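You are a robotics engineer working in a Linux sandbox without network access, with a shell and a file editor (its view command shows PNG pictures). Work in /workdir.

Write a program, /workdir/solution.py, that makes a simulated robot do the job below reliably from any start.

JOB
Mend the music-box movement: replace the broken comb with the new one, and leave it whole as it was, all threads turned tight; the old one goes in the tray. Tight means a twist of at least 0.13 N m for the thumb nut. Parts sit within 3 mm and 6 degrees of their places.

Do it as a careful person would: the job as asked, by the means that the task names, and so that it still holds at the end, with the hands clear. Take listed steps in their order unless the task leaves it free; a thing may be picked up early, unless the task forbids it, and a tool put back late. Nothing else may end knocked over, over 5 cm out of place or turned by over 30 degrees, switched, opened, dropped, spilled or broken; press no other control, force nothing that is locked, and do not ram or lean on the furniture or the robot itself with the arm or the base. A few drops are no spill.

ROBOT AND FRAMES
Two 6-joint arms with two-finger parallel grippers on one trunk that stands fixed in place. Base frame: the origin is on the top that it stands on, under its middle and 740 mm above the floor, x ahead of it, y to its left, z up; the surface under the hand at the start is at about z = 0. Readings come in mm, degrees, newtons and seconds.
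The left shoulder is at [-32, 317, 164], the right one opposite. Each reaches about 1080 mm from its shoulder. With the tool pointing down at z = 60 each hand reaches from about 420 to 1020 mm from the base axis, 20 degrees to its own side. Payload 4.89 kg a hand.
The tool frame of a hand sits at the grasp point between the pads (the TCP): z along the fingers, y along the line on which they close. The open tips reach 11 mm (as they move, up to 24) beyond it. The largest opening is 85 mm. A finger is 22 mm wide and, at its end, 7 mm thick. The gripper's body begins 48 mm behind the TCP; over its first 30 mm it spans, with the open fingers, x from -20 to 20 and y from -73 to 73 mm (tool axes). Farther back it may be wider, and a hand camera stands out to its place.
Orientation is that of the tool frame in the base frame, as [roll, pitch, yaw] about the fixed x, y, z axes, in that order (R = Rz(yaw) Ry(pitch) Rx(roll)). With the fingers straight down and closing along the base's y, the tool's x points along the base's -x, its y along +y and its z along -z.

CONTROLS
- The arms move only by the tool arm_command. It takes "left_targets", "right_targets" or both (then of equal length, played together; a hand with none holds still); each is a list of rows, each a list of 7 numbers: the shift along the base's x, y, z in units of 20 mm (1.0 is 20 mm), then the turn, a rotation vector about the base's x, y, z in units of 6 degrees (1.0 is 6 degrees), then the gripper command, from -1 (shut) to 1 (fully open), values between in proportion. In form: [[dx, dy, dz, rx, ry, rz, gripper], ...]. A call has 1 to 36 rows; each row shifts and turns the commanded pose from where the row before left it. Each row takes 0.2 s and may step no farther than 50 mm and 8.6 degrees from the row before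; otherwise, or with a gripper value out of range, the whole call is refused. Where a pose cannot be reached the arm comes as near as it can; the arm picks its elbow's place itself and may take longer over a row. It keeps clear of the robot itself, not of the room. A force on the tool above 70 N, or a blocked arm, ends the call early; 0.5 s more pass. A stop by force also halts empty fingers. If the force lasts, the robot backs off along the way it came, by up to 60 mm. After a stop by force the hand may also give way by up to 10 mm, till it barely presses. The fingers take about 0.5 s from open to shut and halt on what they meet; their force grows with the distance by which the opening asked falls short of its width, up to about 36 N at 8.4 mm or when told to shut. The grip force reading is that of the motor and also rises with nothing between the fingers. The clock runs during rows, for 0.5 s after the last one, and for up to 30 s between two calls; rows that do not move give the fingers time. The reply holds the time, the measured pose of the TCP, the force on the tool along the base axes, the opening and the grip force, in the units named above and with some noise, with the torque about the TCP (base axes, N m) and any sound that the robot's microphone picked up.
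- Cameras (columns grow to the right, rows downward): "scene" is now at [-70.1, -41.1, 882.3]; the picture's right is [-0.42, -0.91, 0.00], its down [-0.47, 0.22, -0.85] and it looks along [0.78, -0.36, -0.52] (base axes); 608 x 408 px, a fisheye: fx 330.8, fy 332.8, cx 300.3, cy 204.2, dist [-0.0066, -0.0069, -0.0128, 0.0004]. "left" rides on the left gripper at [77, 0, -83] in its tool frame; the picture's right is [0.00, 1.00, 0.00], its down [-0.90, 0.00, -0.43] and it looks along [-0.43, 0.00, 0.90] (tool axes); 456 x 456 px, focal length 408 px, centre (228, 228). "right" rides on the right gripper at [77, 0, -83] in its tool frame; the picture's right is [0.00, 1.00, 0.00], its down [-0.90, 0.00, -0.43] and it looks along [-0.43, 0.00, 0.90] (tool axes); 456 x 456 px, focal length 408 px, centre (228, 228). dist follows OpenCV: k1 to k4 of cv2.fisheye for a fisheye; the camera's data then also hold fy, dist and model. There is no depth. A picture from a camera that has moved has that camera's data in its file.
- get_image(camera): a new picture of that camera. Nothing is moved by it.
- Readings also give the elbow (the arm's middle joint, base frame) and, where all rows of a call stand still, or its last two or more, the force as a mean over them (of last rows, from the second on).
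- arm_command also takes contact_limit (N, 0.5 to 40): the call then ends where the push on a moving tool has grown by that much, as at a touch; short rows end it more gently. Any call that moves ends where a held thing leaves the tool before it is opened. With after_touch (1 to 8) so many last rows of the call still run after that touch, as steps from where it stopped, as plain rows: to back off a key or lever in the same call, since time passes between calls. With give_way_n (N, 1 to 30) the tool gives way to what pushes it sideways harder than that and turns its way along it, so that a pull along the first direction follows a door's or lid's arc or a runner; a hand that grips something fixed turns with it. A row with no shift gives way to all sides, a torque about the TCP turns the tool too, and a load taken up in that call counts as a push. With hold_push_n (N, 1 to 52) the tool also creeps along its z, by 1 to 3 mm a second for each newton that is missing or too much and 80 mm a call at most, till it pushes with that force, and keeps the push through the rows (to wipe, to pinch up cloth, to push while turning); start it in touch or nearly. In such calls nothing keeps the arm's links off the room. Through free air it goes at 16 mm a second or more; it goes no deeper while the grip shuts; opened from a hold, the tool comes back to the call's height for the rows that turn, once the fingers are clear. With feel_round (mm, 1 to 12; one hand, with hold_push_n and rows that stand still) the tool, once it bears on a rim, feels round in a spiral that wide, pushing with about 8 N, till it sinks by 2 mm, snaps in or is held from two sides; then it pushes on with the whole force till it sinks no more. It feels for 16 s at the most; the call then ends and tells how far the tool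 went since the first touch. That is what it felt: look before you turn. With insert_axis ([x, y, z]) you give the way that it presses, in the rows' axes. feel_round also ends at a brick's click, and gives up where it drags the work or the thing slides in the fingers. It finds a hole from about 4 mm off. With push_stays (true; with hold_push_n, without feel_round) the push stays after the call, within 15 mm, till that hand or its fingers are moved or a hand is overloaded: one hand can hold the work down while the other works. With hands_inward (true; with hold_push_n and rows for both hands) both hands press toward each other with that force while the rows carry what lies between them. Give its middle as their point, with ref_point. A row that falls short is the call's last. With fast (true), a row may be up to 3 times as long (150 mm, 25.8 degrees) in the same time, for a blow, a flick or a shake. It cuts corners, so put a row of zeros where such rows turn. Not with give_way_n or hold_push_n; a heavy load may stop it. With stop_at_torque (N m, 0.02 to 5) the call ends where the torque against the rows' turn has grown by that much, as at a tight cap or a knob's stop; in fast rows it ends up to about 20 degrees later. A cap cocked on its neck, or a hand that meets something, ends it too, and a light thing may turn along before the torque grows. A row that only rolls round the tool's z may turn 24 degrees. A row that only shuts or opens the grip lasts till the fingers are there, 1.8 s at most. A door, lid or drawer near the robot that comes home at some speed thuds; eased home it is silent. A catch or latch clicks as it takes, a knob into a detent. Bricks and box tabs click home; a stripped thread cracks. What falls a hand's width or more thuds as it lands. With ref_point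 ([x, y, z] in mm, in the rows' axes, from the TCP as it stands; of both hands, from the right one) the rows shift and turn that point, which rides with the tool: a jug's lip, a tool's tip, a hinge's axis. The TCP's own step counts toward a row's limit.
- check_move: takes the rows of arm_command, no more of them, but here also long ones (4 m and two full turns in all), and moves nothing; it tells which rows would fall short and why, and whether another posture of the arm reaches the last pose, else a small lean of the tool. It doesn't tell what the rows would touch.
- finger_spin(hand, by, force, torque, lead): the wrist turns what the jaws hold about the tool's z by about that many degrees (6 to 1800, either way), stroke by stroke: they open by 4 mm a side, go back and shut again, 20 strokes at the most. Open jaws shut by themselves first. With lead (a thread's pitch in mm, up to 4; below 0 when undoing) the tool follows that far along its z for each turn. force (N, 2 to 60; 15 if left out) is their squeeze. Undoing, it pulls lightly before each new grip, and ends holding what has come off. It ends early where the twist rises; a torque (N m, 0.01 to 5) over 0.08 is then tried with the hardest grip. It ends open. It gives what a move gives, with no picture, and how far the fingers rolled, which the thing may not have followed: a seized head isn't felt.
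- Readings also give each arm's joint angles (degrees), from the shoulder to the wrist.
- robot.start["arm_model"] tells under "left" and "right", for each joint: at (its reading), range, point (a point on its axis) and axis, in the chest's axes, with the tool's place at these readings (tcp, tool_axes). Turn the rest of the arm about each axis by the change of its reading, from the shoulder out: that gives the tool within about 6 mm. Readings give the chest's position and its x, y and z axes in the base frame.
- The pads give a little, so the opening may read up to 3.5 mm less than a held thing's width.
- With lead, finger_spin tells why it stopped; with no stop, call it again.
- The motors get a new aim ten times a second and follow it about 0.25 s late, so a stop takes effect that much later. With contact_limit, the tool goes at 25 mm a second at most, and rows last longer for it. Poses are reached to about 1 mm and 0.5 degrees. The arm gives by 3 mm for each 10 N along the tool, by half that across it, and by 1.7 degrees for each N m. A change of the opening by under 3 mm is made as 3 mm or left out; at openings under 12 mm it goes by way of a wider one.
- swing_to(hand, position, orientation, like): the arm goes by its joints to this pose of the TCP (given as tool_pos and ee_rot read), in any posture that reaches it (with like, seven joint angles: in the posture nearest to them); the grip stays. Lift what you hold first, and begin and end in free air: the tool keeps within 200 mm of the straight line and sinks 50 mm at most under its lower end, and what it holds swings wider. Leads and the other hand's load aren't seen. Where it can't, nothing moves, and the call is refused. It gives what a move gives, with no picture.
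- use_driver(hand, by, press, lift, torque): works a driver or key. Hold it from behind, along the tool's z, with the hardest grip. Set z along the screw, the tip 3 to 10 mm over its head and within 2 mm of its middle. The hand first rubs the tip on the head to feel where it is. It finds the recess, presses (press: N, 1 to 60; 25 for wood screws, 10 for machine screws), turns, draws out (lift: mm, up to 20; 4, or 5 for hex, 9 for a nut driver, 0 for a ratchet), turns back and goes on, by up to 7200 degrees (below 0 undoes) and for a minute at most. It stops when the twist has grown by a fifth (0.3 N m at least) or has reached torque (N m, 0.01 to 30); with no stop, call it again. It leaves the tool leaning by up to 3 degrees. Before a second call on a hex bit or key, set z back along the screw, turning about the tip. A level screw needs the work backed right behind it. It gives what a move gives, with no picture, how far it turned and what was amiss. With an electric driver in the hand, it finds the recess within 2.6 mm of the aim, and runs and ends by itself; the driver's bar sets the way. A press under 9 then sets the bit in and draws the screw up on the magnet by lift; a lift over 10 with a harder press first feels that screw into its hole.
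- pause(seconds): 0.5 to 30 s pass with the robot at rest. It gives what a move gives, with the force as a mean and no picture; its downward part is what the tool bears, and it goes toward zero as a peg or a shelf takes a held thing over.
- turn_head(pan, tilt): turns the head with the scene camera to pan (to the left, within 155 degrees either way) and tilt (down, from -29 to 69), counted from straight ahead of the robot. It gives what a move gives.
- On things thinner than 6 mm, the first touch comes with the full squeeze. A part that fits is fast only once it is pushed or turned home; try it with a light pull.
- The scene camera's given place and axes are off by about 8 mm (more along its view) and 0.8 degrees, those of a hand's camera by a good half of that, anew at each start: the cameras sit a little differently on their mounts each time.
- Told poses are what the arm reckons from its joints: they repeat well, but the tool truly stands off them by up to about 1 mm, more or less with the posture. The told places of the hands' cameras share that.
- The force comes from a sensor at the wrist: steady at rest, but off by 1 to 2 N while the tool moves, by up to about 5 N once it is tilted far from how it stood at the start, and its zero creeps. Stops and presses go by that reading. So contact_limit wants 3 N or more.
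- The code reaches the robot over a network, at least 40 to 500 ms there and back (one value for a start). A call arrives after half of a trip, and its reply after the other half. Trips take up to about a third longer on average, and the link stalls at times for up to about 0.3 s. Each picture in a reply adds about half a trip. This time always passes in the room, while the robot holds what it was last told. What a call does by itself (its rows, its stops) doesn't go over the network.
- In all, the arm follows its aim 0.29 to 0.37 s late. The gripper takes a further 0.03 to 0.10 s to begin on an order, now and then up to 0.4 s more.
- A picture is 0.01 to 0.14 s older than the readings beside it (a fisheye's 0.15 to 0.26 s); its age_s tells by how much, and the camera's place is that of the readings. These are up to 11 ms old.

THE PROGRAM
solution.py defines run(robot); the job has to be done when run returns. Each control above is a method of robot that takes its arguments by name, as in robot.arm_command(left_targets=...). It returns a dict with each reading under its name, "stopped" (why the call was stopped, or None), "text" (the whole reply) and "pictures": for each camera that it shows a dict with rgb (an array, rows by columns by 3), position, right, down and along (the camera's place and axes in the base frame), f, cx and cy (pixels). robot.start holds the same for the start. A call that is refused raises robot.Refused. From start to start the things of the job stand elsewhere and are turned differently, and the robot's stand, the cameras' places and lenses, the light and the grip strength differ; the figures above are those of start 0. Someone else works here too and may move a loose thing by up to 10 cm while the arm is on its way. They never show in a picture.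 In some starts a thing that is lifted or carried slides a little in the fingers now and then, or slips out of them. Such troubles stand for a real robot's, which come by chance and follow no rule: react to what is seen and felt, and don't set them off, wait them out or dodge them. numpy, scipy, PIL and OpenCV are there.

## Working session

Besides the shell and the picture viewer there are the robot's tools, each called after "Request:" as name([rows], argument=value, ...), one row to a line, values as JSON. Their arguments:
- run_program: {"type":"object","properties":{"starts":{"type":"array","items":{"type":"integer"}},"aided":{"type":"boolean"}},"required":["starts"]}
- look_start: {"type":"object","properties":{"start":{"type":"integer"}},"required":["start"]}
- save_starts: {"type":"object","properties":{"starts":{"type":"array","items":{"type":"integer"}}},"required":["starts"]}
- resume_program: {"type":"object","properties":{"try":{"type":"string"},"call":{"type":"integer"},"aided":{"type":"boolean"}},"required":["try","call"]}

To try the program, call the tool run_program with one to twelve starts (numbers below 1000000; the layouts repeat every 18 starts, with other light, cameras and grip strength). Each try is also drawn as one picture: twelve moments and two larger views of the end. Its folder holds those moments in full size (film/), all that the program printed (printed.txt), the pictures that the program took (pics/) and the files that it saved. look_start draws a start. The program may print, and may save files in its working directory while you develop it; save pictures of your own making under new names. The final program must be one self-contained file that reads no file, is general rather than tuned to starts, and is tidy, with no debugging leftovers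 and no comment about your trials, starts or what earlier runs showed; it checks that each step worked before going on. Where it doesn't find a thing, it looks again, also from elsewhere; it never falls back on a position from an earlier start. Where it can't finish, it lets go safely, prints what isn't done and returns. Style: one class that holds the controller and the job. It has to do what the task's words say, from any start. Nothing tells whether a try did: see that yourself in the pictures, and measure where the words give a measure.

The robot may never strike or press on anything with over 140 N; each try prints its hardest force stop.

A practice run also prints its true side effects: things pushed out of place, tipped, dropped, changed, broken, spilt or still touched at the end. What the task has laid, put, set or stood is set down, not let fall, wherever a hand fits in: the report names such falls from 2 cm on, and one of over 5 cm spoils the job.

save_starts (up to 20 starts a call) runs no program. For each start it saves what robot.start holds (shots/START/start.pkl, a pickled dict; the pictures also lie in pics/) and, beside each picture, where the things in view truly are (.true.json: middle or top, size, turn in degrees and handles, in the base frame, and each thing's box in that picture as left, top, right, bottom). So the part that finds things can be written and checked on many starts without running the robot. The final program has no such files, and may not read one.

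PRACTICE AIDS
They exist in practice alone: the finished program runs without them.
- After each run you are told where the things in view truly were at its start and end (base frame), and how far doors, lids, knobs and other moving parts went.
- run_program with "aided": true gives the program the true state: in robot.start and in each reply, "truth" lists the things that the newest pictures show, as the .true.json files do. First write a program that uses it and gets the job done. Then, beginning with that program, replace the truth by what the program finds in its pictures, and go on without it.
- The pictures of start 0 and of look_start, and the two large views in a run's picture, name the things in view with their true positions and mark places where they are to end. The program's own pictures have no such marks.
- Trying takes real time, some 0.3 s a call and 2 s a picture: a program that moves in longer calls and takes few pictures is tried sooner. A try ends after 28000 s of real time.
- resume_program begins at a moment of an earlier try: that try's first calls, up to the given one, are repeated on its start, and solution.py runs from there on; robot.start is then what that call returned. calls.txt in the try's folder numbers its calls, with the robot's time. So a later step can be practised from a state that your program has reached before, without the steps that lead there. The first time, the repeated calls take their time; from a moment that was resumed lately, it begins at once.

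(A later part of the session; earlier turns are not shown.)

Request:
run_program(starts=[0,1,2,3,4,5,6,7,8,9,10,14], aided=true)

```text
start 0: the program ran to its end; ended at 1058 s after 280 calls; force stops 0; side effects: none; picture: runs/012_start0/film.png
truly, at the start (base frame, mm): music box movement middle [632.0, -435.0, 31.0], turned 23.0 degrees; new comb middle [424.0, -417.0, 16.0], turned -2.0 degrees; clamp bar middle [624.0, -468.0, 48.0], turned 23.0 degrees; dust cover middle [632.0, -435.0, 61.0], turned 23.0 degrees; thumb nut middle [599.0, -478.0, 61.0], turned 23.0 degrees; thumb nut middle [649.0, -458.0, 61.0], turned 23.0 degrees; broken comb middle [620.0, -457.0, 40.0], turned 23.0 degrees; scrap top [925.0, -325.0, 4.0], turned 0.0 degrees; thread stand leaflet middle [380.0, -134.0, 133.0], turned -180.0 degrees; lower mast middle [298.0, 65.0, 62.0], turned -180.0 degrees; comb rest middle [424.0, -419.0, 6.0], turned -2.0 degrees; peg block middle [270.0, 65.0, 11.0], turned -180.0 degrees; blue thread cone middle [265.0, 170.0, 50.0], turned -180.0 degrees; thread stand base middle [450.0, 150.0, 34.0], turned 180.0 degrees; red thread cone middle [150.0, 80.0, 50.0], turned 180.0 degrees; cone cup middle [635.0, 49.0, 6.0], turned 180.0 degrees
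truly, at the end (base frame, mm): music box movement middle [629.0, -434.0, 31.0], turned 21.0 degrees; new comb middle [617.0, -456.0, 40.0], turned 21.0 degrees; clamp bar middle [620.0, -468.0, 48.0], turned 21.0 degrees; dust cover middle [866.0, -464.0, 39.0], turned 0.0 degrees; thumb nut middle [595.0, -477.0, 61.0], turned 92.0 degrees; broken comb middle [926.0, -324.0, 8.0], turned 0.0 degrees; scrap top [925.0, -325.0, 4.0], turned 0.0 degrees; thread stand leaflet middle [380.0, -134.0, 133.0], turned -180.0 degrees; comb rest middle [424.0, -419.0, 6.0], turned -1.0 degrees; lower mast middle [298.0, 65.0, 62.0], turned -180.0 degrees; peg block middle [270.0, 65.0, 11.0], turned -180.0 degrees; blue thread cone middle [265.0, 170.0, 50.0], turned -180.0 degrees; thread stand base middle [450.0, 150.0, 34.0], turned 180.0 degrees; red thread cone middle [150.0, 80.0, 50.0], turned 180.0 degrees; cone cup middle [635.0, 49.0, 6.0], turned 180.0 degrees; yellow thread cone middle [160.0, 180.0, 50.0], turned -180.0 degrees
Trying again: the thumb nut is not where it was.
Trying again: the thumb nut is not to be seen.
Trying again: the thumb nut is not found.
Trying again: the thumb nut is not where it was.
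Trying again: the thumb nut is not found.
Not done: tightening a thumb nut; putting the cover back

start 1: the program ran to its end; ended at 595 s after 118 calls; force stops 0; side effects: none; picture: runs/012_start1/film.png
truly, at the start (base frame, mm): music box movement middle [583.0, -421.0, 31.0], turned -48.0 degrees; new comb middle [389.0, -414.0, 16.0], turned -34.0 degrees; clamp bar middle [549.0, -425.0, 48.0], turned -48.0 degrees; dust cover middle [583.0, -421.0, 61.0], turned -48.0 degrees; thumb nut middle [531.0, -405.0, 61.0], turned -48.0 degrees; thumb nut middle [567.0, -445.0, 61.0], turned -48.0 degrees; broken comb middle [558.0, -417.0, 40.0], turned -48.0 degrees; scrap top [825.0, -325.0, 4.0], turned 0.0 degrees; music box leaflet middle [716.0, -124.0, 133.0], turned 0.0 degrees; cone holder middle [644.0, 54.0, 20.0], turned 180.0 degrees; cone cup middle [535.0, 49.0, 6.0], turned 180.0 degrees; cone holder middle [632.0, 127.0, 20.0], turned 180.0 degrees; cone cup middle [530.0, 137.0, 6.0], turned 180.0 degrees; comb rest middle [389.0, -415.0, 6.0], turned -34.0 degrees; thread stand leaflet middle [280.0, -134.0, 133.0], turned 180.0 degrees; cone holder middle [620.0, 200.0, 20.0], turned 180.0 degrees
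truly, at the end (base frame, mm): music box movement middle [580.0, -421.0, 31.0], turned -49.0 degrees; new comb middle [389.0, -414.0, 16.0], turned -34.0 degrees; dust cover middle [817.0, -464.0, 39.0], turned 0.0 degrees; broken comb middle [555.0, -417.0, 40.0], turned -49.0 degrees; scrap top [825.0, -325.0, 4.0], turned 0.0 degrees; tray middle [825.0, -325.0, 11.0], turned 0.0 degrees; music box leaflet middle [716.0, -124.0, 133.0], turned 0.0 degrees; cone holder middle [644.0, 54.0, 20.0], turned 180.0 degrees; cone cup middle [535.0, 49.0, 6.0], turned 180.0 degrees; cone holder middle [632.0, 127.0, 20.0], turned 180.0 degrees; cone cup middle [530.0, 137.0, 6.0], turned 180.0 degrees; thread stand leaflet middle [280.0, -134.0, 133.0], turned 180.0 degrees; cone holder middle [620.0, 200.0, 20.0], turned 180.0 degrees; thread guide middle [739.0, 143.0, 11.0], turned -155.0 degrees; cone cup middle [525.0, 225.0, 6.0], turned 180.0 degrees; thread stand base middle [350.0, 150.0, 34.0], turned 180.0 degrees
Trying again: the old comb slipped out of the fingers.
Trying again: something is in the hand's way.
Trying again: something is in the hand's way.
Trying again: something is in the hand's way.
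Trying again: something is in the hand's way.
Not done: laying the old comb in the tray; fitting the new comb; fitting the clamp bar; tightening a thumb nut; tightening a thumb nut; putting the cover back

start 2: the program ran to its end; ended at 1088 s after 238 calls; force stops 0; side effects: none; picture: runs/012_start2/film.png
truly, at the start (base frame, mm): music box movement middle [457.0, -470.0, 31.0], turned 15.0 degrees; new comb middle [511.0, -305.0, 16.0], turned 29.0 degrees; clamp bar middle [445.0, -502.0, 48.0], turned 15.0 degrees; dust cover middle [457.0, -470.0, 61.0], turned 15.0 degrees; broken comb middle [442.0, -491.0, 40.0], turned 15.0 degrees; scrap top [760.0, -351.0, 4.0], turned 157.0 degrees; thread stand leaflet middle [380.0, -134.0, 133.0], turned -180.0 degrees; cone cup middle [635.0, 49.0, 6.0], turned 180.0 degrees; cone cup middle [630.0, 137.0, 6.0], turned 180.0 degrees; cone holder middle [744.0, 54.0, 20.0], turned -180.0 degrees; thread stand base middle [450.0, 150.0, 34.0], turned 180.0 degrees; music box leaflet middle [820.0, -117.0, 133.0], turned 1.0 degrees; cone holder middle [732.0, 127.0, 20.0], turned -180.0 degrees; lower mast middle [298.0, 65.0, 62.0], turned -180.0 degrees; cone cup middle [625.0, 225.0, 6.0], turned 180.0 degrees; cone holder middle [720.0, 200.0, 20.0], turned -180.0 degrees
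truly, at the end (base frame, mm): music box movement middle [453.0, -468.0, 31.0], turned 12.0 degrees; new comb middle [437.0, -488.0, 40.0], turned 12.0 degrees; clamp bar middle [438.0, -499.0, 48.0], turned 12.0 degrees; dust cover middle [452.0, -468.0, 61.0], turned 13.0 degrees; thumb nut middle [413.0, -505.0, 61.0], turned 161.0 degrees; thumb nut middle [465.0, -494.0, 61.0], turned 62.0 degrees; broken comb middle [762.0, -351.0, 8.0], turned -23.0 degrees; scrap top [760.0, -351.0, 4.0], turned 157.0 degrees; comb rest middle [512.0, -306.0, 6.0], turned 29.0 degrees; thread stand leaflet middle [380.0, -134.0, 133.0], turned -180.0 degrees; cone cup middle [635.0, 49.0, 6.0], turned 180.0 degrees; tray middle [760.0, -351.0, 11.0], turned 157.0 degrees; cone cup middle [630.0, 137.0, 6.0], turned 180.0 degrees; cone holder middle [744.0, 54.0, 20.0], turned -180.0 degrees; thread stand base middle [450.0, 150.0, 34.0], turned 180.0 degrees; music box leaflet middle [820.0, -117.0, 133.0], turned 1.0 degrees
The movement is mended.

start 3: the program ran to its end; ended at 1112 s after 241 calls; force stops 0; side effects: none; picture: runs/012_start3/film.png
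truly, at the start (base frame, mm): music box movement middle [738.0, -333.0, 31.0], turned -3.0 degrees; new comb middle [515.0, -376.0, 16.0], turned 12.0 degrees; clamp bar middle [716.0, -360.0, 48.0], turned -3.0 degrees; dust cover middle [738.0, -333.0, 61.0], turned -3.0 degrees; thumb nut middle [690.0, -359.0, 61.0], turned -3.0 degrees; thumb nut middle [743.0, -361.0, 61.0], turned -3.0 degrees; broken comb middle [717.0, -348.0, 40.0], turned -3.0 degrees; scrap top [975.0, -325.0, 4.0], turned 0.0 degrees; thread stand leaflet middle [430.0, -134.0, 133.0], turned -180.0 degrees; lower mast middle [348.0, 65.0, 62.0], turned -180.0 degrees; peg block middle [320.0, 65.0, 11.0], turned -180.0 degrees; blue thread cone middle [315.0, 170.0, 50.0], turned -180.0 degrees; red thread cone middle [200.0, 80.0, 50.0], turned 180.0 degrees; thread stand base middle [500.0, 150.0, 34.0], turned 180.0 degrees; yellow thread cone middle [210.0, 180.0, 50.0], turned -180.0 degrees; comb rest middle [515.0, -377.0, 6.0], turned 12.0 degrees
truly, at the end (base frame, mm): music box movement middle [735.0, -333.0, 31.0], turned -5.0 degrees; new comb middle [714.0, -348.0, 40.0], turned -5.0 degrees; clamp bar middle [712.0, -359.0, 48.0], turned -5.0 degrees; dust cover middle [735.0, -333.0, 61.0], turned -5.0 degrees; thumb nut middle [686.0, -357.0, 61.0], turned 79.0 degrees; thumb nut middle [739.0, -361.0, 61.0], turned 77.0 degrees; broken comb middle [980.0, -323.0, 8.0], turned 0.0 degrees; scrap top [975.0, -325.0, 4.0], turned 0.0 degrees; music box leaflet middle [865.0, -136.0, 133.0], turned 0.0 degrees; comb rest middle [515.0, -377.0, 6.0], turned 12.0 degrees; tray middle [975.0, -325.0, 11.0], turned 0.0 degrees; thread stand leaflet middle [430.0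, -134.0, 133.0], turned -180.0 degrees; lower mast middle [348.0, 65.0, 62.0], turned -180.0 degrees; peg block middle [320.0, 65.0, 11.0], turned -180.0 degrees; blue thread cone middle [315.0, 170.0, 50.0], turned -180.0 degrees; red thread cone middle [200.0, 80.0, 50.0], turned 180.0 degrees
The movement is mended.

start 4: the program ran to its end; ended at 1080 s after 240 calls; force stops 0; side effects: none; picture: runs/012_start4/film.png
truly, at the start (base frame, mm): music box movement middle [678.0, -366.0, 31.0], turned 15.0 degrees; new comb middle [440.0, -286.0, 16.0], turned -34.0 degrees; clamp bar middle [666.0, -398.0, 48.0], turned 15.0 degrees; dust cover middle [678.0, -366.0, 61.0], turned 15.0 degrees; thumb nut middle [692.0, -391.0, 61.0], turned 15.0 degrees; broken comb middle [663.0, -387.0, 40.0], turned 15.0 degrees; scrap top [925.0, -275.0, 4.0], turned 0.0 degrees; thread stand leaflet middle [380.0, -84.0, 133.0], turned 180.0 degrees; lower mast middle [298.0, 115.0, 62.0], turned 180.0 degrees; peg block middle [270.0, 115.0, 11.0], turned 180.0 degrees; thread stand base middle [450.0, 200.0, 34.0], turned 180.0 degrees; red thread cone middle [150.0, 130.0, 50.0], turned 180.0 degrees; blue thread cone middle [265.0, 220.0, 50.0], turned 180.0 degrees; cone cup middle [635.0, 99.0, 6.0], turned 180.0 degrees; yellow thread cone middle [160.0, 230.0, 50.0], turned 180.0 degrees; cone cup middle [630.0, 187.0, 6.0], turned 180.0 degrees
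truly, at the end (base frame, mm): music box movement middle [675.0, -366.0, 31.0], turned 13.0 degrees; new comb middle [659.0, -386.0, 40.0], turned 13.0 degrees; clamp bar middle [662.0, -397.0, 48.0], turned 13.0 degrees; dust cover middle [675.0, -365.0, 61.0], turned 13.0 degrees; thumb nut middle [635.0, -404.0, 61.0], turned 93.0 degrees; thumb nut middle [688.0, -391.0, 61.0], turned 86.0 degrees; broken comb middle [926.0, -272.0, 8.0], turned 0.0 degrees; scrap top [925.0, -275.0, 4.0], turned 0.0 degrees; thread stand leaflet middle [380.0, -84.0, 133.0], turned 180.0 degrees; comb rest middle [439.0, -287.0, 6.0], turned -34.0 degrees; tray middle [925.0, -275.0, 11.0], turned 0.0 degrees; lower mast middle [298.0, 115.0, 62.0], turned 180.0 degrees; music box leaflet middle [815.0, -87.0, 133.0], turned 0.0 degrees; peg block middle [270.0, 115.0, 11.0], turned 180.0 degrees; thread stand base middle [450.0, 200.0, 34.0], turned 180.0 degrees; red thread cone middle [150.0, 130.0, 50.0], turned 180.0 degrees
The movement is mended.

start 5: the program ran to its end; ended at 1262 s after 302 calls; force stops 0; side effects: none; picture: runs/012_start5/film.png
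truly, at the start (base frame, mm): music box movement middle [729.0, -329.0, 31.0], turned -39.0 degrees; new comb middle [533.0, -231.0, 16.0], turned 9.0 degrees; clamp bar middle [696.0, -337.0, 48.0], turned -39.0 degrees; dust cover middle [729.0, -328.0, 61.0], turned -39.0 degrees; thumb nut middle [675.0, -320.0, 61.0], turned -39.0 degrees; thumb nut middle [717.0, -355.0, 61.0], turned -39.0 degrees; broken comb middle [703.0, -329.0, 40.0], turned -39.0 degrees; scrap top [975.0, -275.0, 4.0], turned 0.0 degrees; thread stand leaflet middle [430.0, -84.0, 133.0], turned 180.0 degrees; lower mast middle [348.0, 115.0, 62.0], turned 180.0 degrees; peg block middle [320.0, 115.0, 11.0], turned 180.0 degrees; comb rest middle [534.0, -232.0, 6.0], turned 9.0 degrees; thread stand base middle [500.0, 200.0, 34.0], turned 180.0 degrees; cone cup middle [685.0, 99.0, 6.0], turned 180.0 degrees; blue thread cone middle [315.0, 220.0, 50.0], turned 180.0 degrees; red thread cone middle [200.0, 130.0, 50.0], turned 180.0 degrees
truly, at the end (base frame, mm): music box movement middle [726.0, -329.0, 31.0], turned -40.0 degrees; new comb middle [701.0, -328.0, 40.0], turned -40.0 degrees; clamp bar middle [692.0, -337.0, 48.0], turned -41.0 degrees; dust cover middle [726.0, -330.0, 61.0], turned -41.0 degrees; thumb nut middle [672.0, -320.0, 61.0], turned -145.0 degrees; thumb nut middle [713.0, -355.0, 61.0], turned 45.0 degrees; broken comb middle [980.0, -274.0, 8.0], turned -1.0 degrees; scrap top [975.0, -275.0, 4.0], turned 0.0 degrees; thread stand leaflet middle [430.0, -84.0, 133.0], turned 180.0 degrees; comb rest middle [534.0, -232.0, 6.0], turned 9.0 degrees; music box leaflet middle [865.0, -87.0, 133.0], turned 0.0 degrees; tray middle [975.0, -275.0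, 11.0], turned 0.0 degrees; lower mast middle [348.0, 115.0, 62.0], turned 180.0 degrees; peg block middle [320.0, 115.0, 11.0], turned 180.0 degrees; thread stand base middle [500.0, 200.0, 34.0], turned 180.0 degrees; cone cup middle [685.0, 99.0, 6.0], turned 180.0 degrees
Trying again: the dust cover does not go into its place.
The movement is mended.

start 6: the program ran to its end; ended at 1245 s after 338 calls; force stops 0; side effects: none; picture: runs/012_start6/film.png
truly, at the start (base frame, mm): music box movement middle [759.0, -339.0, 31.0], turned 7.0 degrees; new comb middle [489.0, -295.0, 16.0], turned -17.0 degrees; clamp bar middle [743.0, -369.0, 48.0], turned 7.0 degrees; dust cover middle [759.0, -339.0, 61.0], turned 7.0 degrees; thumb nut middle [716.0, -372.0, 61.0], turned 7.0 degrees; thumb nut middle [769.0, -366.0, 61.0], turned 7.0 degrees; broken comb middle [741.0, -358.0, 40.0], turned 7.0 degrees; scrap top [975.0, -275.0, 4.0], turned 0.0 degrees; thread stand leaflet middle [430.0, -84.0, 133.0], turned -180.0 degrees; lower mast middle [348.0, 115.0, 62.0], turned -180.0 degrees; peg block middle [320.0, 115.0, 11.0], turned -180.0 degrees; thread stand base middle [500.0, 200.0, 34.0], turned 180.0 degrees; blue thread cone middle [315.0, 220.0, 50.0], turned -180.0 degrees; cone cup middle [685.0, 99.0, 6.0], turned 180.0 degrees; comb rest middle [488.0, -296.0, 6.0], turned -17.0 degrees; red thread cone middle [200.0, 130.0, 50.0], turned 180.0 degrees
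truly, at the end (base frame, mm): music box movement middle [757.0, -339.0, 31.0], turned 5.0 degrees; new comb middle [739.0, -357.0, 40.0], turned 5.0 degrees; clamp bar middle [739.0, -369.0, 48.0], turned 6.0 degrees; dust cover middle [755.0, -340.0, 61.0], turned 5.0 degrees; thumb nut middle [712.0, -371.0, 61.0], turned 89.0 degrees; thumb nut middle [766.0, -366.0, 61.0], turned 80.0 degrees; broken comb middle [980.0, -270.0, 8.0], turned 0.0 degrees; scrap top [975.0, -275.0, 4.0], turned 0.0 degrees; thread stand leaflet middle [430.0, -84.0, 133.0], turned -180.0 degrees; tray middle [975.0, -275.0, 11.0], turned 0.0 degrees; music box leaflet middle [873.0, -85.0, 133.0], turned -1.0 degrees; lower mast middle [348.0, 115.0, 62.0], turned -180.0 degrees; comb rest middle [488.0, -296.0, 6.0], turned -17.0 degrees; peg block middle [320.0, 115.0, 11.0], turned -180.0 degrees; thread stand base middle [500.0, 200.0, 34.0], turned 180.0 degrees; blue thread cone middle [315.0, 220.0, 50.0], turned -180.0 degrees
Trying again: the thumb nut does not go into its place.
Trying again: the dust cover has slid in the fingers.
Trying again: the dust cover has slid in the fingers.
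The movement is mended.

start 7: the program ran to its end; ended at 1216 s after 312 calls; force stops 0; side effects: none; picture: runs/012_start7/film.png
truly, at the start (base frame, mm): music box movement middle [666.0, -368.0, 31.0], turned -15.0 degrees; new comb middle [435.0, -379.0, 16.0], turned 31.0 degrees; clamp bar middle [639.0, -389.0, 48.0], turned -15.0 degrees; dust cover middle [666.0, -368.0, 61.0], turned -15.0 degrees; thumb nut middle [613.0, -382.0, 61.0], turned -15.0 degrees; thumb nut middle [665.0, -396.0, 61.0], turned -15.0 degrees; broken comb middle [642.0, -378.0, 40.0], turned -15.0 degrees; scrap top [875.0, -325.0, 4.0], turned 0.0 degrees; thread stand leaflet middle [330.0, -134.0, 133.0], turned -180.0 degrees; cone cup middle [585.0, 49.0, 6.0], turned 180.0 degrees; lower mast middle [248.0, 65.0, 62.0], turned -180.0 degrees; comb rest middle [435.0, -380.0, 6.0], turned 31.0 degrees; music box leaflet middle [770.0, -109.0, 133.0], turned 0.0 degrees; thread stand base middle [400.0, 150.0, 34.0], turned 180.0 degrees; cone holder middle [694.0, 54.0, 20.0], turned -180.0 degrees; cone cup middle [580.0, 137.0, 6.0], turned 180.0 degrees
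truly, at the end (base frame, mm): music box movement middle [661.0, -368.0, 31.0], turned -17.0 degrees; new comb middle [638.0, -377.0, 40.0], turned -17.0 degrees; clamp bar middle [634.0, -388.0, 48.0], turned -16.0 degrees; dust cover middle [662.0, -368.0, 61.0], turned -17.0 degrees; thumb nut middle [608.0, -380.0, 61.0], turned 72.0 degrees; thumb nut middle [660.0, -396.0, 61.0], turned -165.0 degrees; broken comb middle [874.0, -323.0, 8.0], turned 0.0 degrees; scrap top [875.0, -325.0, 4.0], turned 0.0 degrees; tray middle [875.0, -325.0, 11.0], turned 0.0 degrees; comb rest middle [435.0, -380.0, 6.0], turned 31.0 degrees; thread stand leaflet middle [330.0, -134.0, 133.0], turned -180.0 degrees; music box leaflet middle [770.0, -109.0, 133.0], turned 0.0 degrees; cone cup middle [585.0, 49.0, 6.0], turned 180.0 degrees; lower mast middle [248.0, 65.0, 62.0], turned -180.0 degrees; thread stand base middle [400.0, 150.0, 34.0], turned 180.0 degrees; cone holder middle [694.0, 54.0, 20.0], turned -180.0 degrees
Trying again: the thumb nut is not where it was.
Trying again: the dust cover does not go into its place.
The movement is mended.

start 8: the program ran to its end; ended at 1129 s after 243 calls; force stops 0; side effects: none; picture: runs/012_start8/film.png
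truly, at the start (base frame, mm): music box movement middle [597.0, -414.0, 31.0], turned -3.0 degrees; new comb middle [368.0, -328.0, 16.0], turned 5.0 degrees; clamp bar middle [576.0, -441.0, 48.0], turned -3.0 degrees; dust cover middle [597.0, -414.0, 61.0], turned -3.0 degrees; thumb nut middle [549.0, -440.0, 61.0], turned -3.0 degrees; thumb nut middle [602.0, -442.0, 61.0], turned -3.0 degrees; broken comb middle [576.0, -429.0, 40.0], turned -3.0 degrees; scrap top [875.0, -325.0, 4.0], turned 0.0 degrees; thread stand leaflet middle [330.0, -134.0, 133.0], turned -180.0 degrees; cone cup middle [585.0, 49.0, 6.0], turned 180.0 degrees; lower mast middle [248.0, 65.0, 62.0], turned -180.0 degrees; thread stand base middle [400.0, 150.0, 34.0], turned 180.0 degrees; cone cup middle [580.0, 137.0, 6.0], turned 180.0 degrees; cone holder middle [694.0, 54.0, 20.0], turned -180.0 degrees; music box leaflet middle [765.0, -136.0, 133.0], turned 0.0 degrees; cone holder middle [682.0, 127.0, 20.0], turned -180.0 degrees
truly, at the end (base frame, mm): music box movement middle [593.0, -413.0, 31.0], turned -4.0 degrees; new comb middle [572.0, -429.0, 40.0], turned -5.0 degrees; clamp bar middle [571.0, -440.0, 48.0], turned -4.0 degrees; dust cover middle [594.0, -414.0, 61.0], turned -5.0 degrees; thumb nut middle [544.0, -438.0, 61.0], turned 175.0 degrees; thumb nut middle [598.0, -442.0, 61.0], turned 160.0 degrees; broken comb middle [874.0, -323.0, 8.0], turned 0.0 degrees; scrap top [875.0, -325.0, 4.0], turned 0.0 degrees; thread stand leaflet middle [330.0, -134.0, 133.0], turned -180.0 degrees; comb rest middle [369.0, -330.0, 6.0], turned 5.0 degrees; tray middle [875.0, -325.0, 11.0], turned 0.0 degrees; cone cup middle [585.0, 49.0, 6.0], turned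 180.0 degrees; music box leaflet middle [765.0, -136.0, 133.0], turned 0.0 degrees; lower mast middle [248.0, 65.0, 62.0], turned -180.0 degrees; thread stand base middle [400.0, 150.0, 34.0], turned 180.0 degrees; cone cup middle [580.0, 137.0, 6.0], turned 180.0 degrees
The movement is mended.

start 9: the program ran to its end; ended at 684 s after 151 calls; force stops 0; side effects: mb comb is still touched; picture: runs/012_start9/film.png
truly, at the start (base frame, mm): music box movement middle [611.0, -479.0, 31.0], turned -31.0 degrees; new comb middle [404.0, -411.0, 16.0], turned -11.0 degrees; clamp bar middle [579.0, -493.0, 48.0], turned -31.0 degrees; dust cover middle [611.0, -479.0, 61.0], turned -31.0 degrees; thumb nut middle [556.0, -479.0, 61.0], turned -31.0 degrees; thumb nut middle [603.0, -507.0, 61.0], turned -31.0 degrees; broken comb middle [585.0, -483.0, 40.0], turned -31.0 degrees; scrap top [875.0, -375.0, 4.0], turned 0.0 degrees; thread stand leaflet middle [329.0, -179.0, 133.0], turned 179.0 degrees; cone cup middle [585.0, -1.0, 6.0], turned -180.0 degrees; cone holder middle [694.0, 4.0, 20.0], turned -180.0 degrees; cone cup middle [580.0, 87.0, 6.0], turned -180.0 degrees; cone holder middle [682.0, 77.0, 20.0], turned -180.0 degrees; music box leaflet middle [765.0, -186.0, 133.0], turned 0.0 degrees; cone holder middle [670.0, 150.0, 20.0], turned -180.0 degrees; thread stand base middle [400.0, 100.0, 34.0], turned -180.0 degrees
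truly, at the end (base frame, mm): music box movement middle [609.0, -479.0, 31.0], turned -32.0 degrees; new comb middle [583.0, -482.0, 107.0], turned -32.0 degrees; clamp bar middle [484.0, -328.0, 5.0], turned 0.0 degrees; dust cover middle [391.0, -584.0, 39.0], turned -4.0 degrees; thumb nut middle [692.0, -374.0, 8.0], turned -1.0 degrees; broken comb middle [874.0, -373.0, 8.0], turned 0.0 degrees; scrap top [875.0, -375.0, 4.0], turned 0.0 degrees; comb rest middle [404.0, -413.0, 6.0], turned -11.0 degrees; tray middle [875.0, -375.0, 11.0], turned 0.0 degrees; cone cup middle [585.0, -1.0, 6.0], turned -180.0 degrees; music box leaflet middle [765.0, -186.0, 133.0], turned 0.0 degrees; cone holder middle [694.0, 4.0, 20.0], turned -180.0 degrees; cone cup middle [580.0, 87.0, 6.0], turned -180.0 degrees; cone holder middle [682.0, 77.0, 20.0], turned -180.0 degrees; thread stand leaflet middle [336.0, -173.0, 133.0], turned 179.0 degrees; cone holder middle [670.0, 150.0, 20.0], turned -180.0 degrees
Trying again: the dust cover slipped out of the fingers.
Trying again: there is no room on the table for the new comb.
Trying again: there is no room on the table for the new comb.
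Trying again: there is no room on the table for the new comb.
Trying again: there is no room on the table for the new comb.
Trying again: there is no room on the table for the new comb.
Trying again: there is no room on the table for the new comb.
Trying again: there is no room on the table for the new comb.
Trying again: there is no room on the table for the new comb.
Trying again: there is no room on the table for the new comb.
Trying again: there is no room on the table for the new comb.
Not done: fitting the new comb; fitting the clamp bar; tightening a thumb nut; tightening a thumb nut; putting the cover back

start 10: the program ran to its end; ended at 946 s after 248 calls; force stops 0; side effects: none; picture: runs/012_start10/film.png
truly, at the start (base frame, mm): music box movement middle [511.0, -475.0, 31.0], turned 22.0 degrees; new comb middle [432.0, -316.0, 16.0], turned -31.0 degrees; clamp bar middle [503.0, -509.0, 48.0], turned 22.0 degrees; dust cover middle [511.0, -475.0, 61.0], turned 22.0 degrees; broken comb middle [499.0, -498.0, 40.0], turned 22.0 degrees; scrap top [735.0, -365.0, 4.0], turned 177.0 degrees; thread stand leaflet middle [330.0, -134.0, 133.0], turned 180.0 degrees; lower mast middle [248.0, 65.0, 62.0], turned 180.0 degrees; peg block middle [220.0, 65.0, 11.0], turned 180.0 degrees; thread stand base middle [400.0, 150.0, 34.0], turned 180.0 degrees; cone cup middle [585.0, 49.0, 6.0], turned 180.0 degrees; blue thread cone middle [215.0, 170.0, 50.0], turned 180.0 degrees; red thread cone middle [100.0, 80.0, 50.0], turned 180.0 degrees; cone cup middle [580.0, 137.0, 6.0], turned 180.0 degrees; cone holder middle [694.0, 54.0, 20.0], turned 180.0 degrees; yellow thread cone middle [110.0, 180.0, 50.0], turned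 180.0 degrees
truly, at the end (base frame, mm): music box movement middle [532.0, -485.0, 31.0], turned 34.0 degrees; new comb middle [524.0, -510.0, 40.0], turned 34.0 degrees; clamp bar middle [531.0, -520.0, 48.0], turned 34.0 degrees; dust cover middle [532.0, -486.0, 61.0], turned 34.0 degrees; thumb nut middle [490.0, -516.0, 52.0], turned 178.0 degrees; thumb nut middle [554.0, -504.0, 61.0], turned 96.0 degrees; broken comb middle [734.0, -365.0, 8.0], turned -3.0 degrees; scrap top [735.0, -365.0, 4.0], turned 177.0 degrees; thread stand leaflet middle [330.0, -134.0, 133.0], turned 180.0 degrees; comb rest middle [431.0, -318.0, 6.0], turned -31.0 degrees; tray middle [735.0, -365.0, 11.0], turned 177.0 degrees; lower mast middle [248.0, 65.0, 62.0], turned 180.0 degrees; peg block middle [220.0, 65.0, 11.0], turned 180.0 degrees; thread stand base middle [400.0, 150.0, 34.0], turned 180.0 degrees; cone cup middle [585.0, 49.0, 6.0], turned 180.0 degrees; music box leaflet middle [766.0, -187.0, 133.0], turned 0.0 degrees
The movement is mended.

start 14: the program ran to its end; ended at 226 s after 81 calls; force stops 0; side effects: none; picture: runs/012_start14/film.png
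truly, at the start (base frame, mm): music box movement middle [744.0, -326.0, 31.0], turned -7.0 degrees; new comb middle [510.0, -292.0, 16.0], turned 28.0 degrees; clamp bar middle [721.0, -351.0, 48.0], turned -7.0 degrees; dust cover middle [744.0, -326.0, 61.0], turned -7.0 degrees; thumb nut middle [694.0, -348.0, 61.0], turned -7.0 degrees; thumb nut middle [748.0, -355.0, 61.0], turned -7.0 degrees; broken comb middle [722.0, -340.0, 40.0], turned -7.0 degrees; scrap top [1025.0, -225.0, 4.0], turned 0.0 degrees; thread stand leaflet middle [480.0, -34.0, 133.0], turned -180.0 degrees; comb rest middle [510.0, -294.0, 6.0], turned 28.0 degrees; lower mast middle [398.0, 165.0, 62.0], turned -180.0 degrees; cone cup middle [735.0, 149.0, 6.0], turned 180.0 degrees; thread stand base middle [550.0, 250.0, 34.0], turned 180.0 degrees; peg block middle [370.0, 165.0, 11.0], turned -180.0 degrees; music box leaflet middle [915.0, -36.0, 133.0], turned 0.0 degrees; cone cup middle [730.0, 237.0, 6.0], turned 180.0 degrees
truly, at the end (base frame, mm): music box movement middle [744.0, -326.0, 31.0], turned -7.0 degrees; new comb middle [510.0, -292.0, 16.0], turned 28.0 degrees; dust cover middle [744.0, -326.0, 61.0], turned -7.0 degrees; broken comb middle [722.0, -340.0, 40.0], turned -7.0 degrees; scrap top [1025.0, -225.0, 4.0], turned 0.0 degrees; comb rest middle [510.0, -294.0, 6.0], turned 28.0 degrees; thread stand leaflet middle [480.0, -34.0, 133.0], turned -180.0 degrees; lower mast middle [398.0, 165.0, 62.0], turned -180.0 degrees; tail boom middle [77.0, -145.0, 25.0], turned 0.0 degrees; cone cup middle [735.0, 149.0, 6.0], turned 180.0 degrees; thread stand base middle [550.0, 250.0, 34.0], turned 180.0 degrees; peg block middle [370.0, 165.0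, 11.0], turned -180.0 degrees; shaft block middle [80.0, -78.0, 15.0], turned 0.0 degrees; music box leaflet middle [915.0, -36.0, 133.0], turned 0.0 degrees; cone cup middle [730.0, 237.0, 6.0], turned 180.0 degrees; blue thread cone middle [365.0, 270.0, 50.0], turned -180.0 degrees
Trying again: the tray is not to be seen.
Trying again: the tray is not to be seen.
Trying again: the tray is not to be seen.
Trying again: the tray is not to be seen.
Trying again: the tray is not to be seen.
Not done: finding the parts; taking the cover off; undoing a thumb nut; undoing a thumb nut; taking the clamp bar off; laying the old comb in the tray; fitting the new comb; fitting the clamp bar; tightening a thumb nut; tightening a thumb nut; putting the cover back
```

```bash
cd /workdir/dev; cat > lg.sh <<'E'
#!/bin/bash
# lg.sh run [from-regex] [lines]
sed -n "/${2:-STEP}/,\$p" /workdir/runs/$1/log.txt | sed -E 's/ +/ /g; s/\[ /[/g; s/, /,/g; s/ T\[[^]]*\]//; s/arm_co //; s/_model//; s/.contact_limit.: /cl/; s/stopped in row ([0-9]+) \(right hand\): the force on the tool changed.*/touch r\1/; s/ t[0-9.]+ \[/ [/; s/\{.force[^}]*\}//' | grep -v '^ view\|^ seek' | head -${3:-80} | cut -c1-${4:-190}
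E
./lg.sh 012_start4 'STEP 5' 132
```

```text
STEP 5 laying the old comb in the tray call 88
 #89 [631.3,-235.7,118.1] [179.9,-0.2,-179.6] F[1.1,-0.5,0.1] o28.3 g0.1 
 #90 [662.3,-390.8,117.8] [179.9,0.1,-76.0] F[1.2,0.8,0.3] o85.0 g0.1 
 fit v23 movement -> [675.89 -365. -0.08 13.94] q 0.72 moved [-0.05 3.12 -0.57 0.06]
 #92 [661.3,-389.3,66.0] [179.9,0.1,-76.0] F[0.3,-0.2,0.3] o85.0 g0.0 {cl6} 
 fit v24 shape -> [675.71 -365. -0.08 14.04] q 0.87 moved [-0.18 0.04 0. 0.1 ]
 fit v24 old_comb -> [663.19 -397.56 35.92 13.88] q 1.00 moved [-0.05 -0.55 0. -0.16]
 #94 [661.4,-389.5,58.2] [-179.9,-0.1,-76.4] F[0.4,-0.4,0.5] o85.0 g0.0 {cl6} 
 #95 [661.3,-390.0,57.8] [-179.9,-0.1,-75.9] F[0.9,0.2,0.2] o85.0 g0.1 
 #96 [661.3,-389.8,49.1] [-179.9,-0.1,-76.4] F[0.5,-0.4,0.2] o85.0 g0.2 {cl4} 
 feel left 0.18
 #97 [661.3,-389.8,49.3] [-179.9,-0.1,-76.4] F[0.5,-0.1,0.5] o84.0 g28.9 
 fit v25 old_comb -> [663.25 -397.75 35.92 13.84] q 1.00 moved [-0.01 -0.2 -0. -0.11]
 hold [8.17 0.02 13.4 ] was [7.97 0.01 13.4 ] turn [-0. 0. 0.11]
 #99 [661.2,-390.0,78.0] [-179.9,-0.1,-76.4] F[0.1,0.2,-2.6] o84.0 g29.1 
 #100 [661.1,-389.9,118.0] [179.8,0.2,-76.4] F[0.7,0.2,-1.6] o84.0 g29.0 
 #101 [926.7,-277.6,117.8] [-178.5,0.2,-90.0] F[1.4,-0.1,-1.6] o84.0 g28.5 
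 fit v26 tray -> [926.53 -273.13 -0.08 -0. ] q 1.00 moved [1.51 2.24 0. -0.07]
 #103 [926.5,-276.1,45.9] [-179.1,-0.1,-90.0] F[1.2,0.5,-0.7] o84.0 g28.7 {cl6} 
 #104 [926.4,-276.1,17.4] [-179.3,0.0,-90.3] F[1.7,0.5,0.9] o84.0 g28.7 {cl4} STOP touch r23
 feel left 3.44
 (release)
 fit v27 old_comb -> [925.98 -283.92 4. -0.16] q 0.93 moved [-0.53 0.35 0. -0.04]
 hold [7.82 0.55 13.4 ] was [8.17 0.02 13.4 ] turn [-0. 0. 0.04]
 #106 [926.4,-276.1,17.3] [-179.3,0.0,-90.3] F[1.0,0.3,0.6] o85.0 g0.1 
 #107 [926.4,-275.9,47.0] [-179.3,0.0,-90.3] F[1.2,0.7,-0.4] o85.0 g0.0 
 (after)
 #108 [925.9,-275.9,118.1] [-179.3,0.0,-90.3] F[0.5,0.2,-1.3] o85.0 g0.0 
 fit v28 old_comb -> [925.14 -282.4 -0.08 -0.03] q 0.38 moved [-1.36 1.86 0. 0.1 ]
STEP 6 fitting the new comb call 109
 #110 [438.2,-288.8,118.3] [179.9,0.3,-124.2] F[0.8,-0.1,-0.8] o85.0 g0.0 
 fit v29 comb -> [433.57 -294.74 11.43 -34.37] q 1.00 moved [0. -0.29 -0.48 -0.01]
 #112 [438.6,-288.5,41.4] [180.0,-0.3,-124.2] F[0.5,0.4,-0.2] o85.0 g0.0 {cl6} 
 fit v30 comb -> [433.46 -295.01 11.18 -34.32] q 0.99 moved [0.06 -0.29 -0.25 0.05]
 #114 [437.8,-288.1,33.0] [180.0,-0.3,-124.7] F[1.4,0.0,0.6] o85.0 g0.1 {cl6} 
 #115 [437.9,-289.2,33.2] [179.9,0.1,-124.3] F[0.7,0.1,-0.1] o85.0 g0.2 
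 #116 [438.3,-288.7,34.1] [179.9,0.1,-124.3] F[0.8,0.5,0.3] o85.0 g0.1 
 #117 [437.1,-288.2,32.9] [179.9,0.1,-124.3] F[0.9,0.2,0.0] o85.0 g0.0 
 #118 [439.2,-288.0,33.7] [179.9,0.1,-124.3] F[1.5,0.0,-0.4] o85.0 g0.0 
 #119 [438.0,-288.6,23.8] [179.9,0.1,-124.3] F[0.3,0.6,0.3] o85.0 g0.1 {cl4} 
 feel left -0.38
 #120 [437.6,-288.5,24.0] [-179.9,0.1,-124.3] F[1.1,0.1,1.0] o84.0 g29.1 
 fit v31 comb -> [433.29 -295. 11.18 -34.28] q 0.96 moved [-0.15 -0.08 0. 0.01]
 hold [7.82 -0.08 12.8 ] was [7.74 -0.22 12.8 ] turn [-0. -0. -0.01]
 #122 [437.4,-288.7,26.7] [-179.9,0.1,-124.3] F[1.0,0.5,-0.8] o84.0 g28.6 
 #123 [437.0,-288.5,119.2] [-179.9,0.1,-124.3] F[0.5,0.7,-1.7] o84.0 g28.7 
 #124 [661.0,-390.2,117.4] [-180.0,0.1,-76.1] F[-0.3,0.3,-1.8] o84.0 g28.4 
 fit v32 movement -> [675.95 -364.87 0.09 13.99] q 0.73 moved [0.84 2.35 0.18 -0.05]
 #126 [661.4,-389.3,100.3] [-180.0,0.1,-75.7] F[0.7,0.3,-0.8] o84.0 g29.0 {cl6} 
 fit v33 comb -> [663.44 -396.83 87.49 14.45] q 0.98 moved [0.01 -0. -0. 0.08]
 hold [7.82 -0.09 12.8 ] was [7.82 -0.08 12.8 ] turn [-0. -0. -0.08]
 fit v33 shape -> [675.79 -365.23 0.09 14.35] q 0.96 moved [-0.24 -0.31 0. 0.36]
 #128 [661.2,-389.7,76.5] [-180.0,0.1,-75.7] F[1.0,0.0,-0.1] o84.0 g28.8 {cl6} 
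 #129 [661.4,-389.9,47.9] [-180.0,0.1,-75.7] F[0.3,-0.3,2.4] o84.0 g28.3 {cl4} STOP touch r22
 feel left 1.99
 (release)
 fit v34 comb -> [663.46 -397.47 35.09 14.51] q 0.86 moved [0.02 -0.04 0. 0.06]
 hold [7.86 -0.11 12.8 ] was [7.82 -0.09 12.8 ] turn [-0. -0. -0.06]
 #131 [661.4,-389.9,47.8] [-180.0,0.1,-75.7] F[0.6,-0.2,0.7] o85.0 g0.0 
 #132 [661.2,-389.6,67.6] [-180.0,0.1,-75.7] F[0.8,0.5,-0.2] o85.0 g0.1 
 (after)
 #133 [661.0,-389.8,117.9] [-180.0,0.1,-75.7] F[0.9,0.1,-0.4] o85.0 g0.1 
 fit v35 comb -> [663.34 -397.49 36.09 14.43] q 0.91 moved [-0.06 -0.17 0. 0.09]
STEP 7 fitting the clamp bar call 134
 #135 [631.9,-235.4,117.9] [179.8,0.1,-179.8] F[0.3,-0.4,0.1] o27.6 g0.0 
 fit v36 bar -> [633.01 -236.21 -0.32 0.18] q 0.77 moved [1.27 -0.84 -0.42 0.02]
 #137 [633.4,-236.9,42.6] [-179.8,-0.1,-179.8] F[0.3,0.4,-0.3] o27.6 g0.0 {cl6} 
 fit v37 bar -> [632.08 -235.83 -1.39 -0.13] q 0.84 moved [-0.94 0.38 -1.07 -0.31]
 #139 [631.7,-236.4,34.6] [179.8,0.0,179.7] F[0.9,0.0,0.0] o27.6 g0.1 {cl6} 
 #140 [632.9,-235.8,24.8] [-179.9,-0.1,-180.0] F[1.0,0.5,0.5] o27.6 g0.1 {cl4} 
 feel left 0.19
 #141 [632.9,-235.8,24.8] [-179.9,-0.1,-180.0] F[1.1,0.5,0.9] o16.1 g28.8 
 fit v38 bar -> [631.88 -236.05 -1.39 -0.23] q 0.83 moved [-0.21 -0.24 0. -0.15]
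 hold [0.99 -0.23 26.2 ] was [0.78 0.01 26.19] turn [-0. 0. 0.15]
 #143 [632.8,-236.0,28.7] [-179.9,-0.1,-180.0] F[0.9,-0.2,-1.2] o16.1 g29.2 
 #144 [632.6,-236.0,118.6] [-179.9,-0.1,-180.0] F[0.6,-0.1,-0.6] o16.1 g29.0 
 #145 [664.4,-397.2,117.5] [-179.8,-0.1,-165.5] F[0.8,1.2,-0.9] o16.1 g28.9 
 fit v39 movement -> [676.96 -365.59 0.36 13.9 ] q 0.88 moved [1.04 -0.64 0.26 -0.45]
 #147 [665.7,-396.7,113.5] [-179.8,-0.1,-165.5] F[0.4,0.1,-0.8] o16.1 g28.7 {cl6} 
 fit v40 bar -> [664.91 -397.03 87.31 14.18] q 0.87 moved [0.18 0.17 0. -0.08]
 hold [0.8 -0.05 26.19] was [0.99 -0.23 26.2 ] turn [-0. 0. 0.08]
 fit v40 shape -> [676.99 -365.74 0.36 13.91] q 1.00 moved [-0.01 -0.16 0. 0.01]
 #149 [664.3,-397.2,90.7] [-179.9,-0.2,-166.0] F[0.5,0.1,-0.6] o16.1 g28.5 {cl6} 
 #150 [665.4,-397.7,90.7] [-179.9,-0.2,-165.5] F[0.9,-0.2,-0.6] o16.1 g29.0 
 #151 [665.0,-396.7,90.7] [-179.9,-0.2,-165.5] F[0.1,0.6,-0.2] o16.1 g29.1 
 #152 [664.6,-397.5,90.0] [-179.9,-0.2,-165.5] F[0.8,0.0,-1.1] o16.1 g29.0 
 #153 [665.2,-397.8,90.4] [-179.9,-0.2,-165.5] F[1.7,-0.2,-1.1] o16.1 g28.7 
 #154 [665.6,-397.7,68.9] [179.9,-0.1,-165.9] F[0.3,0.6,1.2] o16.1 g28.4 {cl4} 
 feel left 1.35
 (release)
 fit v41 bar -> [664.79 -397.95 42.71 14.12] q 0.86 moved [-0.02 -0.04 0. 0.29]
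 hold [0.82 -0.1 26.2 ] was [0.8 -0.05 26.19] turn [0. -0. -0.29]
 #156 [665.3,-397.6,67.9] [179.9,-0.1,-165.9] F[0.3,0.4,0.3] o28.3 g0.2 
 #157 [666.0,-397.7,87.9] [179.9,-0.1,-165.9] F[0.8,-0.4,-0.9] o28.3 g0.1 
 (after)
 #158 [665.7,-397.5,118.4] [-180.0,0.1,-165.9] F[0.8,-0.3,-0.3] o28.3 g0.0 
 fit v42 bar -> [664.24 -397.71 44.36 14.14] q 0.85 moved [-0.06 0.03 0. 0.22]
STEP 8 tightening a thumb nut call 159
 #160 [688.1,-499.7,118.0] [179.9,0.1,180.0] F[1.2,0.8,0.3] o36.4 g0.0 
 fit v43 nut -> [689.21 -499.38 0.36 0. ] q 1.00 moved [0.15 -0.13 0. -0. ]
 #162 [689.2,-499.6,50.9] [179.9,0.1,-179.9] F[0.6,-0.2,-0.1] o36.4 g0.0 {cl6} 
 fit v44 nut -> [688.92 -499.33 0.36 0. ] q 0.93 moved [-0.29 0.05 0. -0. ]
 #164 [689.6,-499.1,42.2] [-179.6,0.0,-179.9] F[1.2,0.0,0.0] o36.4 g0.0 {cl6} 
 #165 [688.7,-499.3,26.4] [179.7,-0.4,-179.9] F[0.9,0.0,0.6] o36.4 g0.0 {cl4} 
 feel left -0.46
 #166 [688.1,-499.1,26.6] [179.7,-0.4,-179.9] F[1.2,0.6,0.6] o22.0 g28.8 
 fit v45 nut -> [688.28 -499.05 0.36 -0. ] q 0.76 moved [-0.68 0.29 0. 0. ]
 hold [-0.33 -0.08 26.24] was [-1.01 -0.37 26.24] turn [0. 0. -0.]
 #168 [688.0,-498.9,31.1] [179.7,-0.4,-179.9] F[0.9,-0.1,-0.6] o22.0 g29.3 
 #169 [688.8,-499.1,118.2] [179.7,-0.4,-179.9] F[1.0,0.2,-0.5] o22.0 g28.7 
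 #170 [637.7,-404.7,117.8] [179.7,-0.4,-76.5] F[1.1,-0.2,-0.3] o22.0 g28.7 
 fit v46 movement -> [673.32 -365.55 0.3 13.97] q 0.57 moved [1.62 2.22 -0.05 0.06]
 #172 [635.2,-403.8,113.7] [179.7,-0.4,-75.7] F[1.1,0.6,-0.7] o22.0 g28.8 {cl6} 
 fit v47 nut -> [635.08 -403.61 87.46 104.24] q 0.74 moved [0.05 0.03 0. -0. ]
 hold [-0.38 -0.06 26.24] was [-0.33 -0.08 26.24] turn [-0. 0. -0.]
 fit v47 shape -> [676.03 -364.93 0.3 14.11] q 0.99 moved [2.78 -0.05 0. 0.13]
 #174 [636.8,-404.0,90.4] [179.7,-0.4,-75.7] F[1.2,0.5,0.2] o22.0 g28.8 {cl6} 
 #175 [637.8,-403.6,90.7] [179.7,-0.4,-75.7] F[0.6,0.5,0.1] o22.0 g29.0 
 #176 [636.7,-403.3,90.8] [179.7,-0.4,-75.7] F[0.5,0.1,0.7] o22.0 g29.1 
 #177 [637.8,-403.7,90.6] [179.7,-0.4,-75.7] F[0.5,0.3,0.4] o22.0 g28.9 
 #178 [637.8,-403.7,90.4] [179.7,-0.4,-75.7] F[0.5,0.2,0.5] o22.0 g29.2 
 #179 [637.7,-404.2,86.6] [179.7,-0.4,-75.7] F[1.5,-0.2,0.1] o22.0 g29.0 {cl4} STOP touch r6
 feel left 10.05
 #180 [637.2,-403.1,91.0] [179.7,-0.4,-75.7] F[1.8,0.3,-0.7] o22.0 g28.7 
 #181 [637.9,-404.3,90.4] [179.7,-0.4,-75.7] F[1.1,0.3,-0.4] o22.0 g28.7 
 #182 [637.5,-404.8,83.9] [179.7,-0.4,-75.7] F[0.0,0.0,-0.4] o22.0 g28.5 {cl4} STOP touch r7
 feel left 7.34
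 #183 finger [637.6,-404.4,81.0] [-179.2,0.2,14.8] F[0.4,1.4,0.2] o32.9 g0.0  
 fingers rolled: 1170.0 | strokes: 7
 #184 finger [636.4,-403.8,78.4] [-179.4,-0.2,15.2] F[1.0,0.4,-0.3] o32.5 g0.1  
 fingers rolled: 900.0 | strokes: 6
 #185 finger [636.0,-403.7,78.0] [179.8,-0.4,137.8] F[0.7,0.2,0.3] o33.2 g0.1  STOP the twist at the wrist rose to the torque asked for
```

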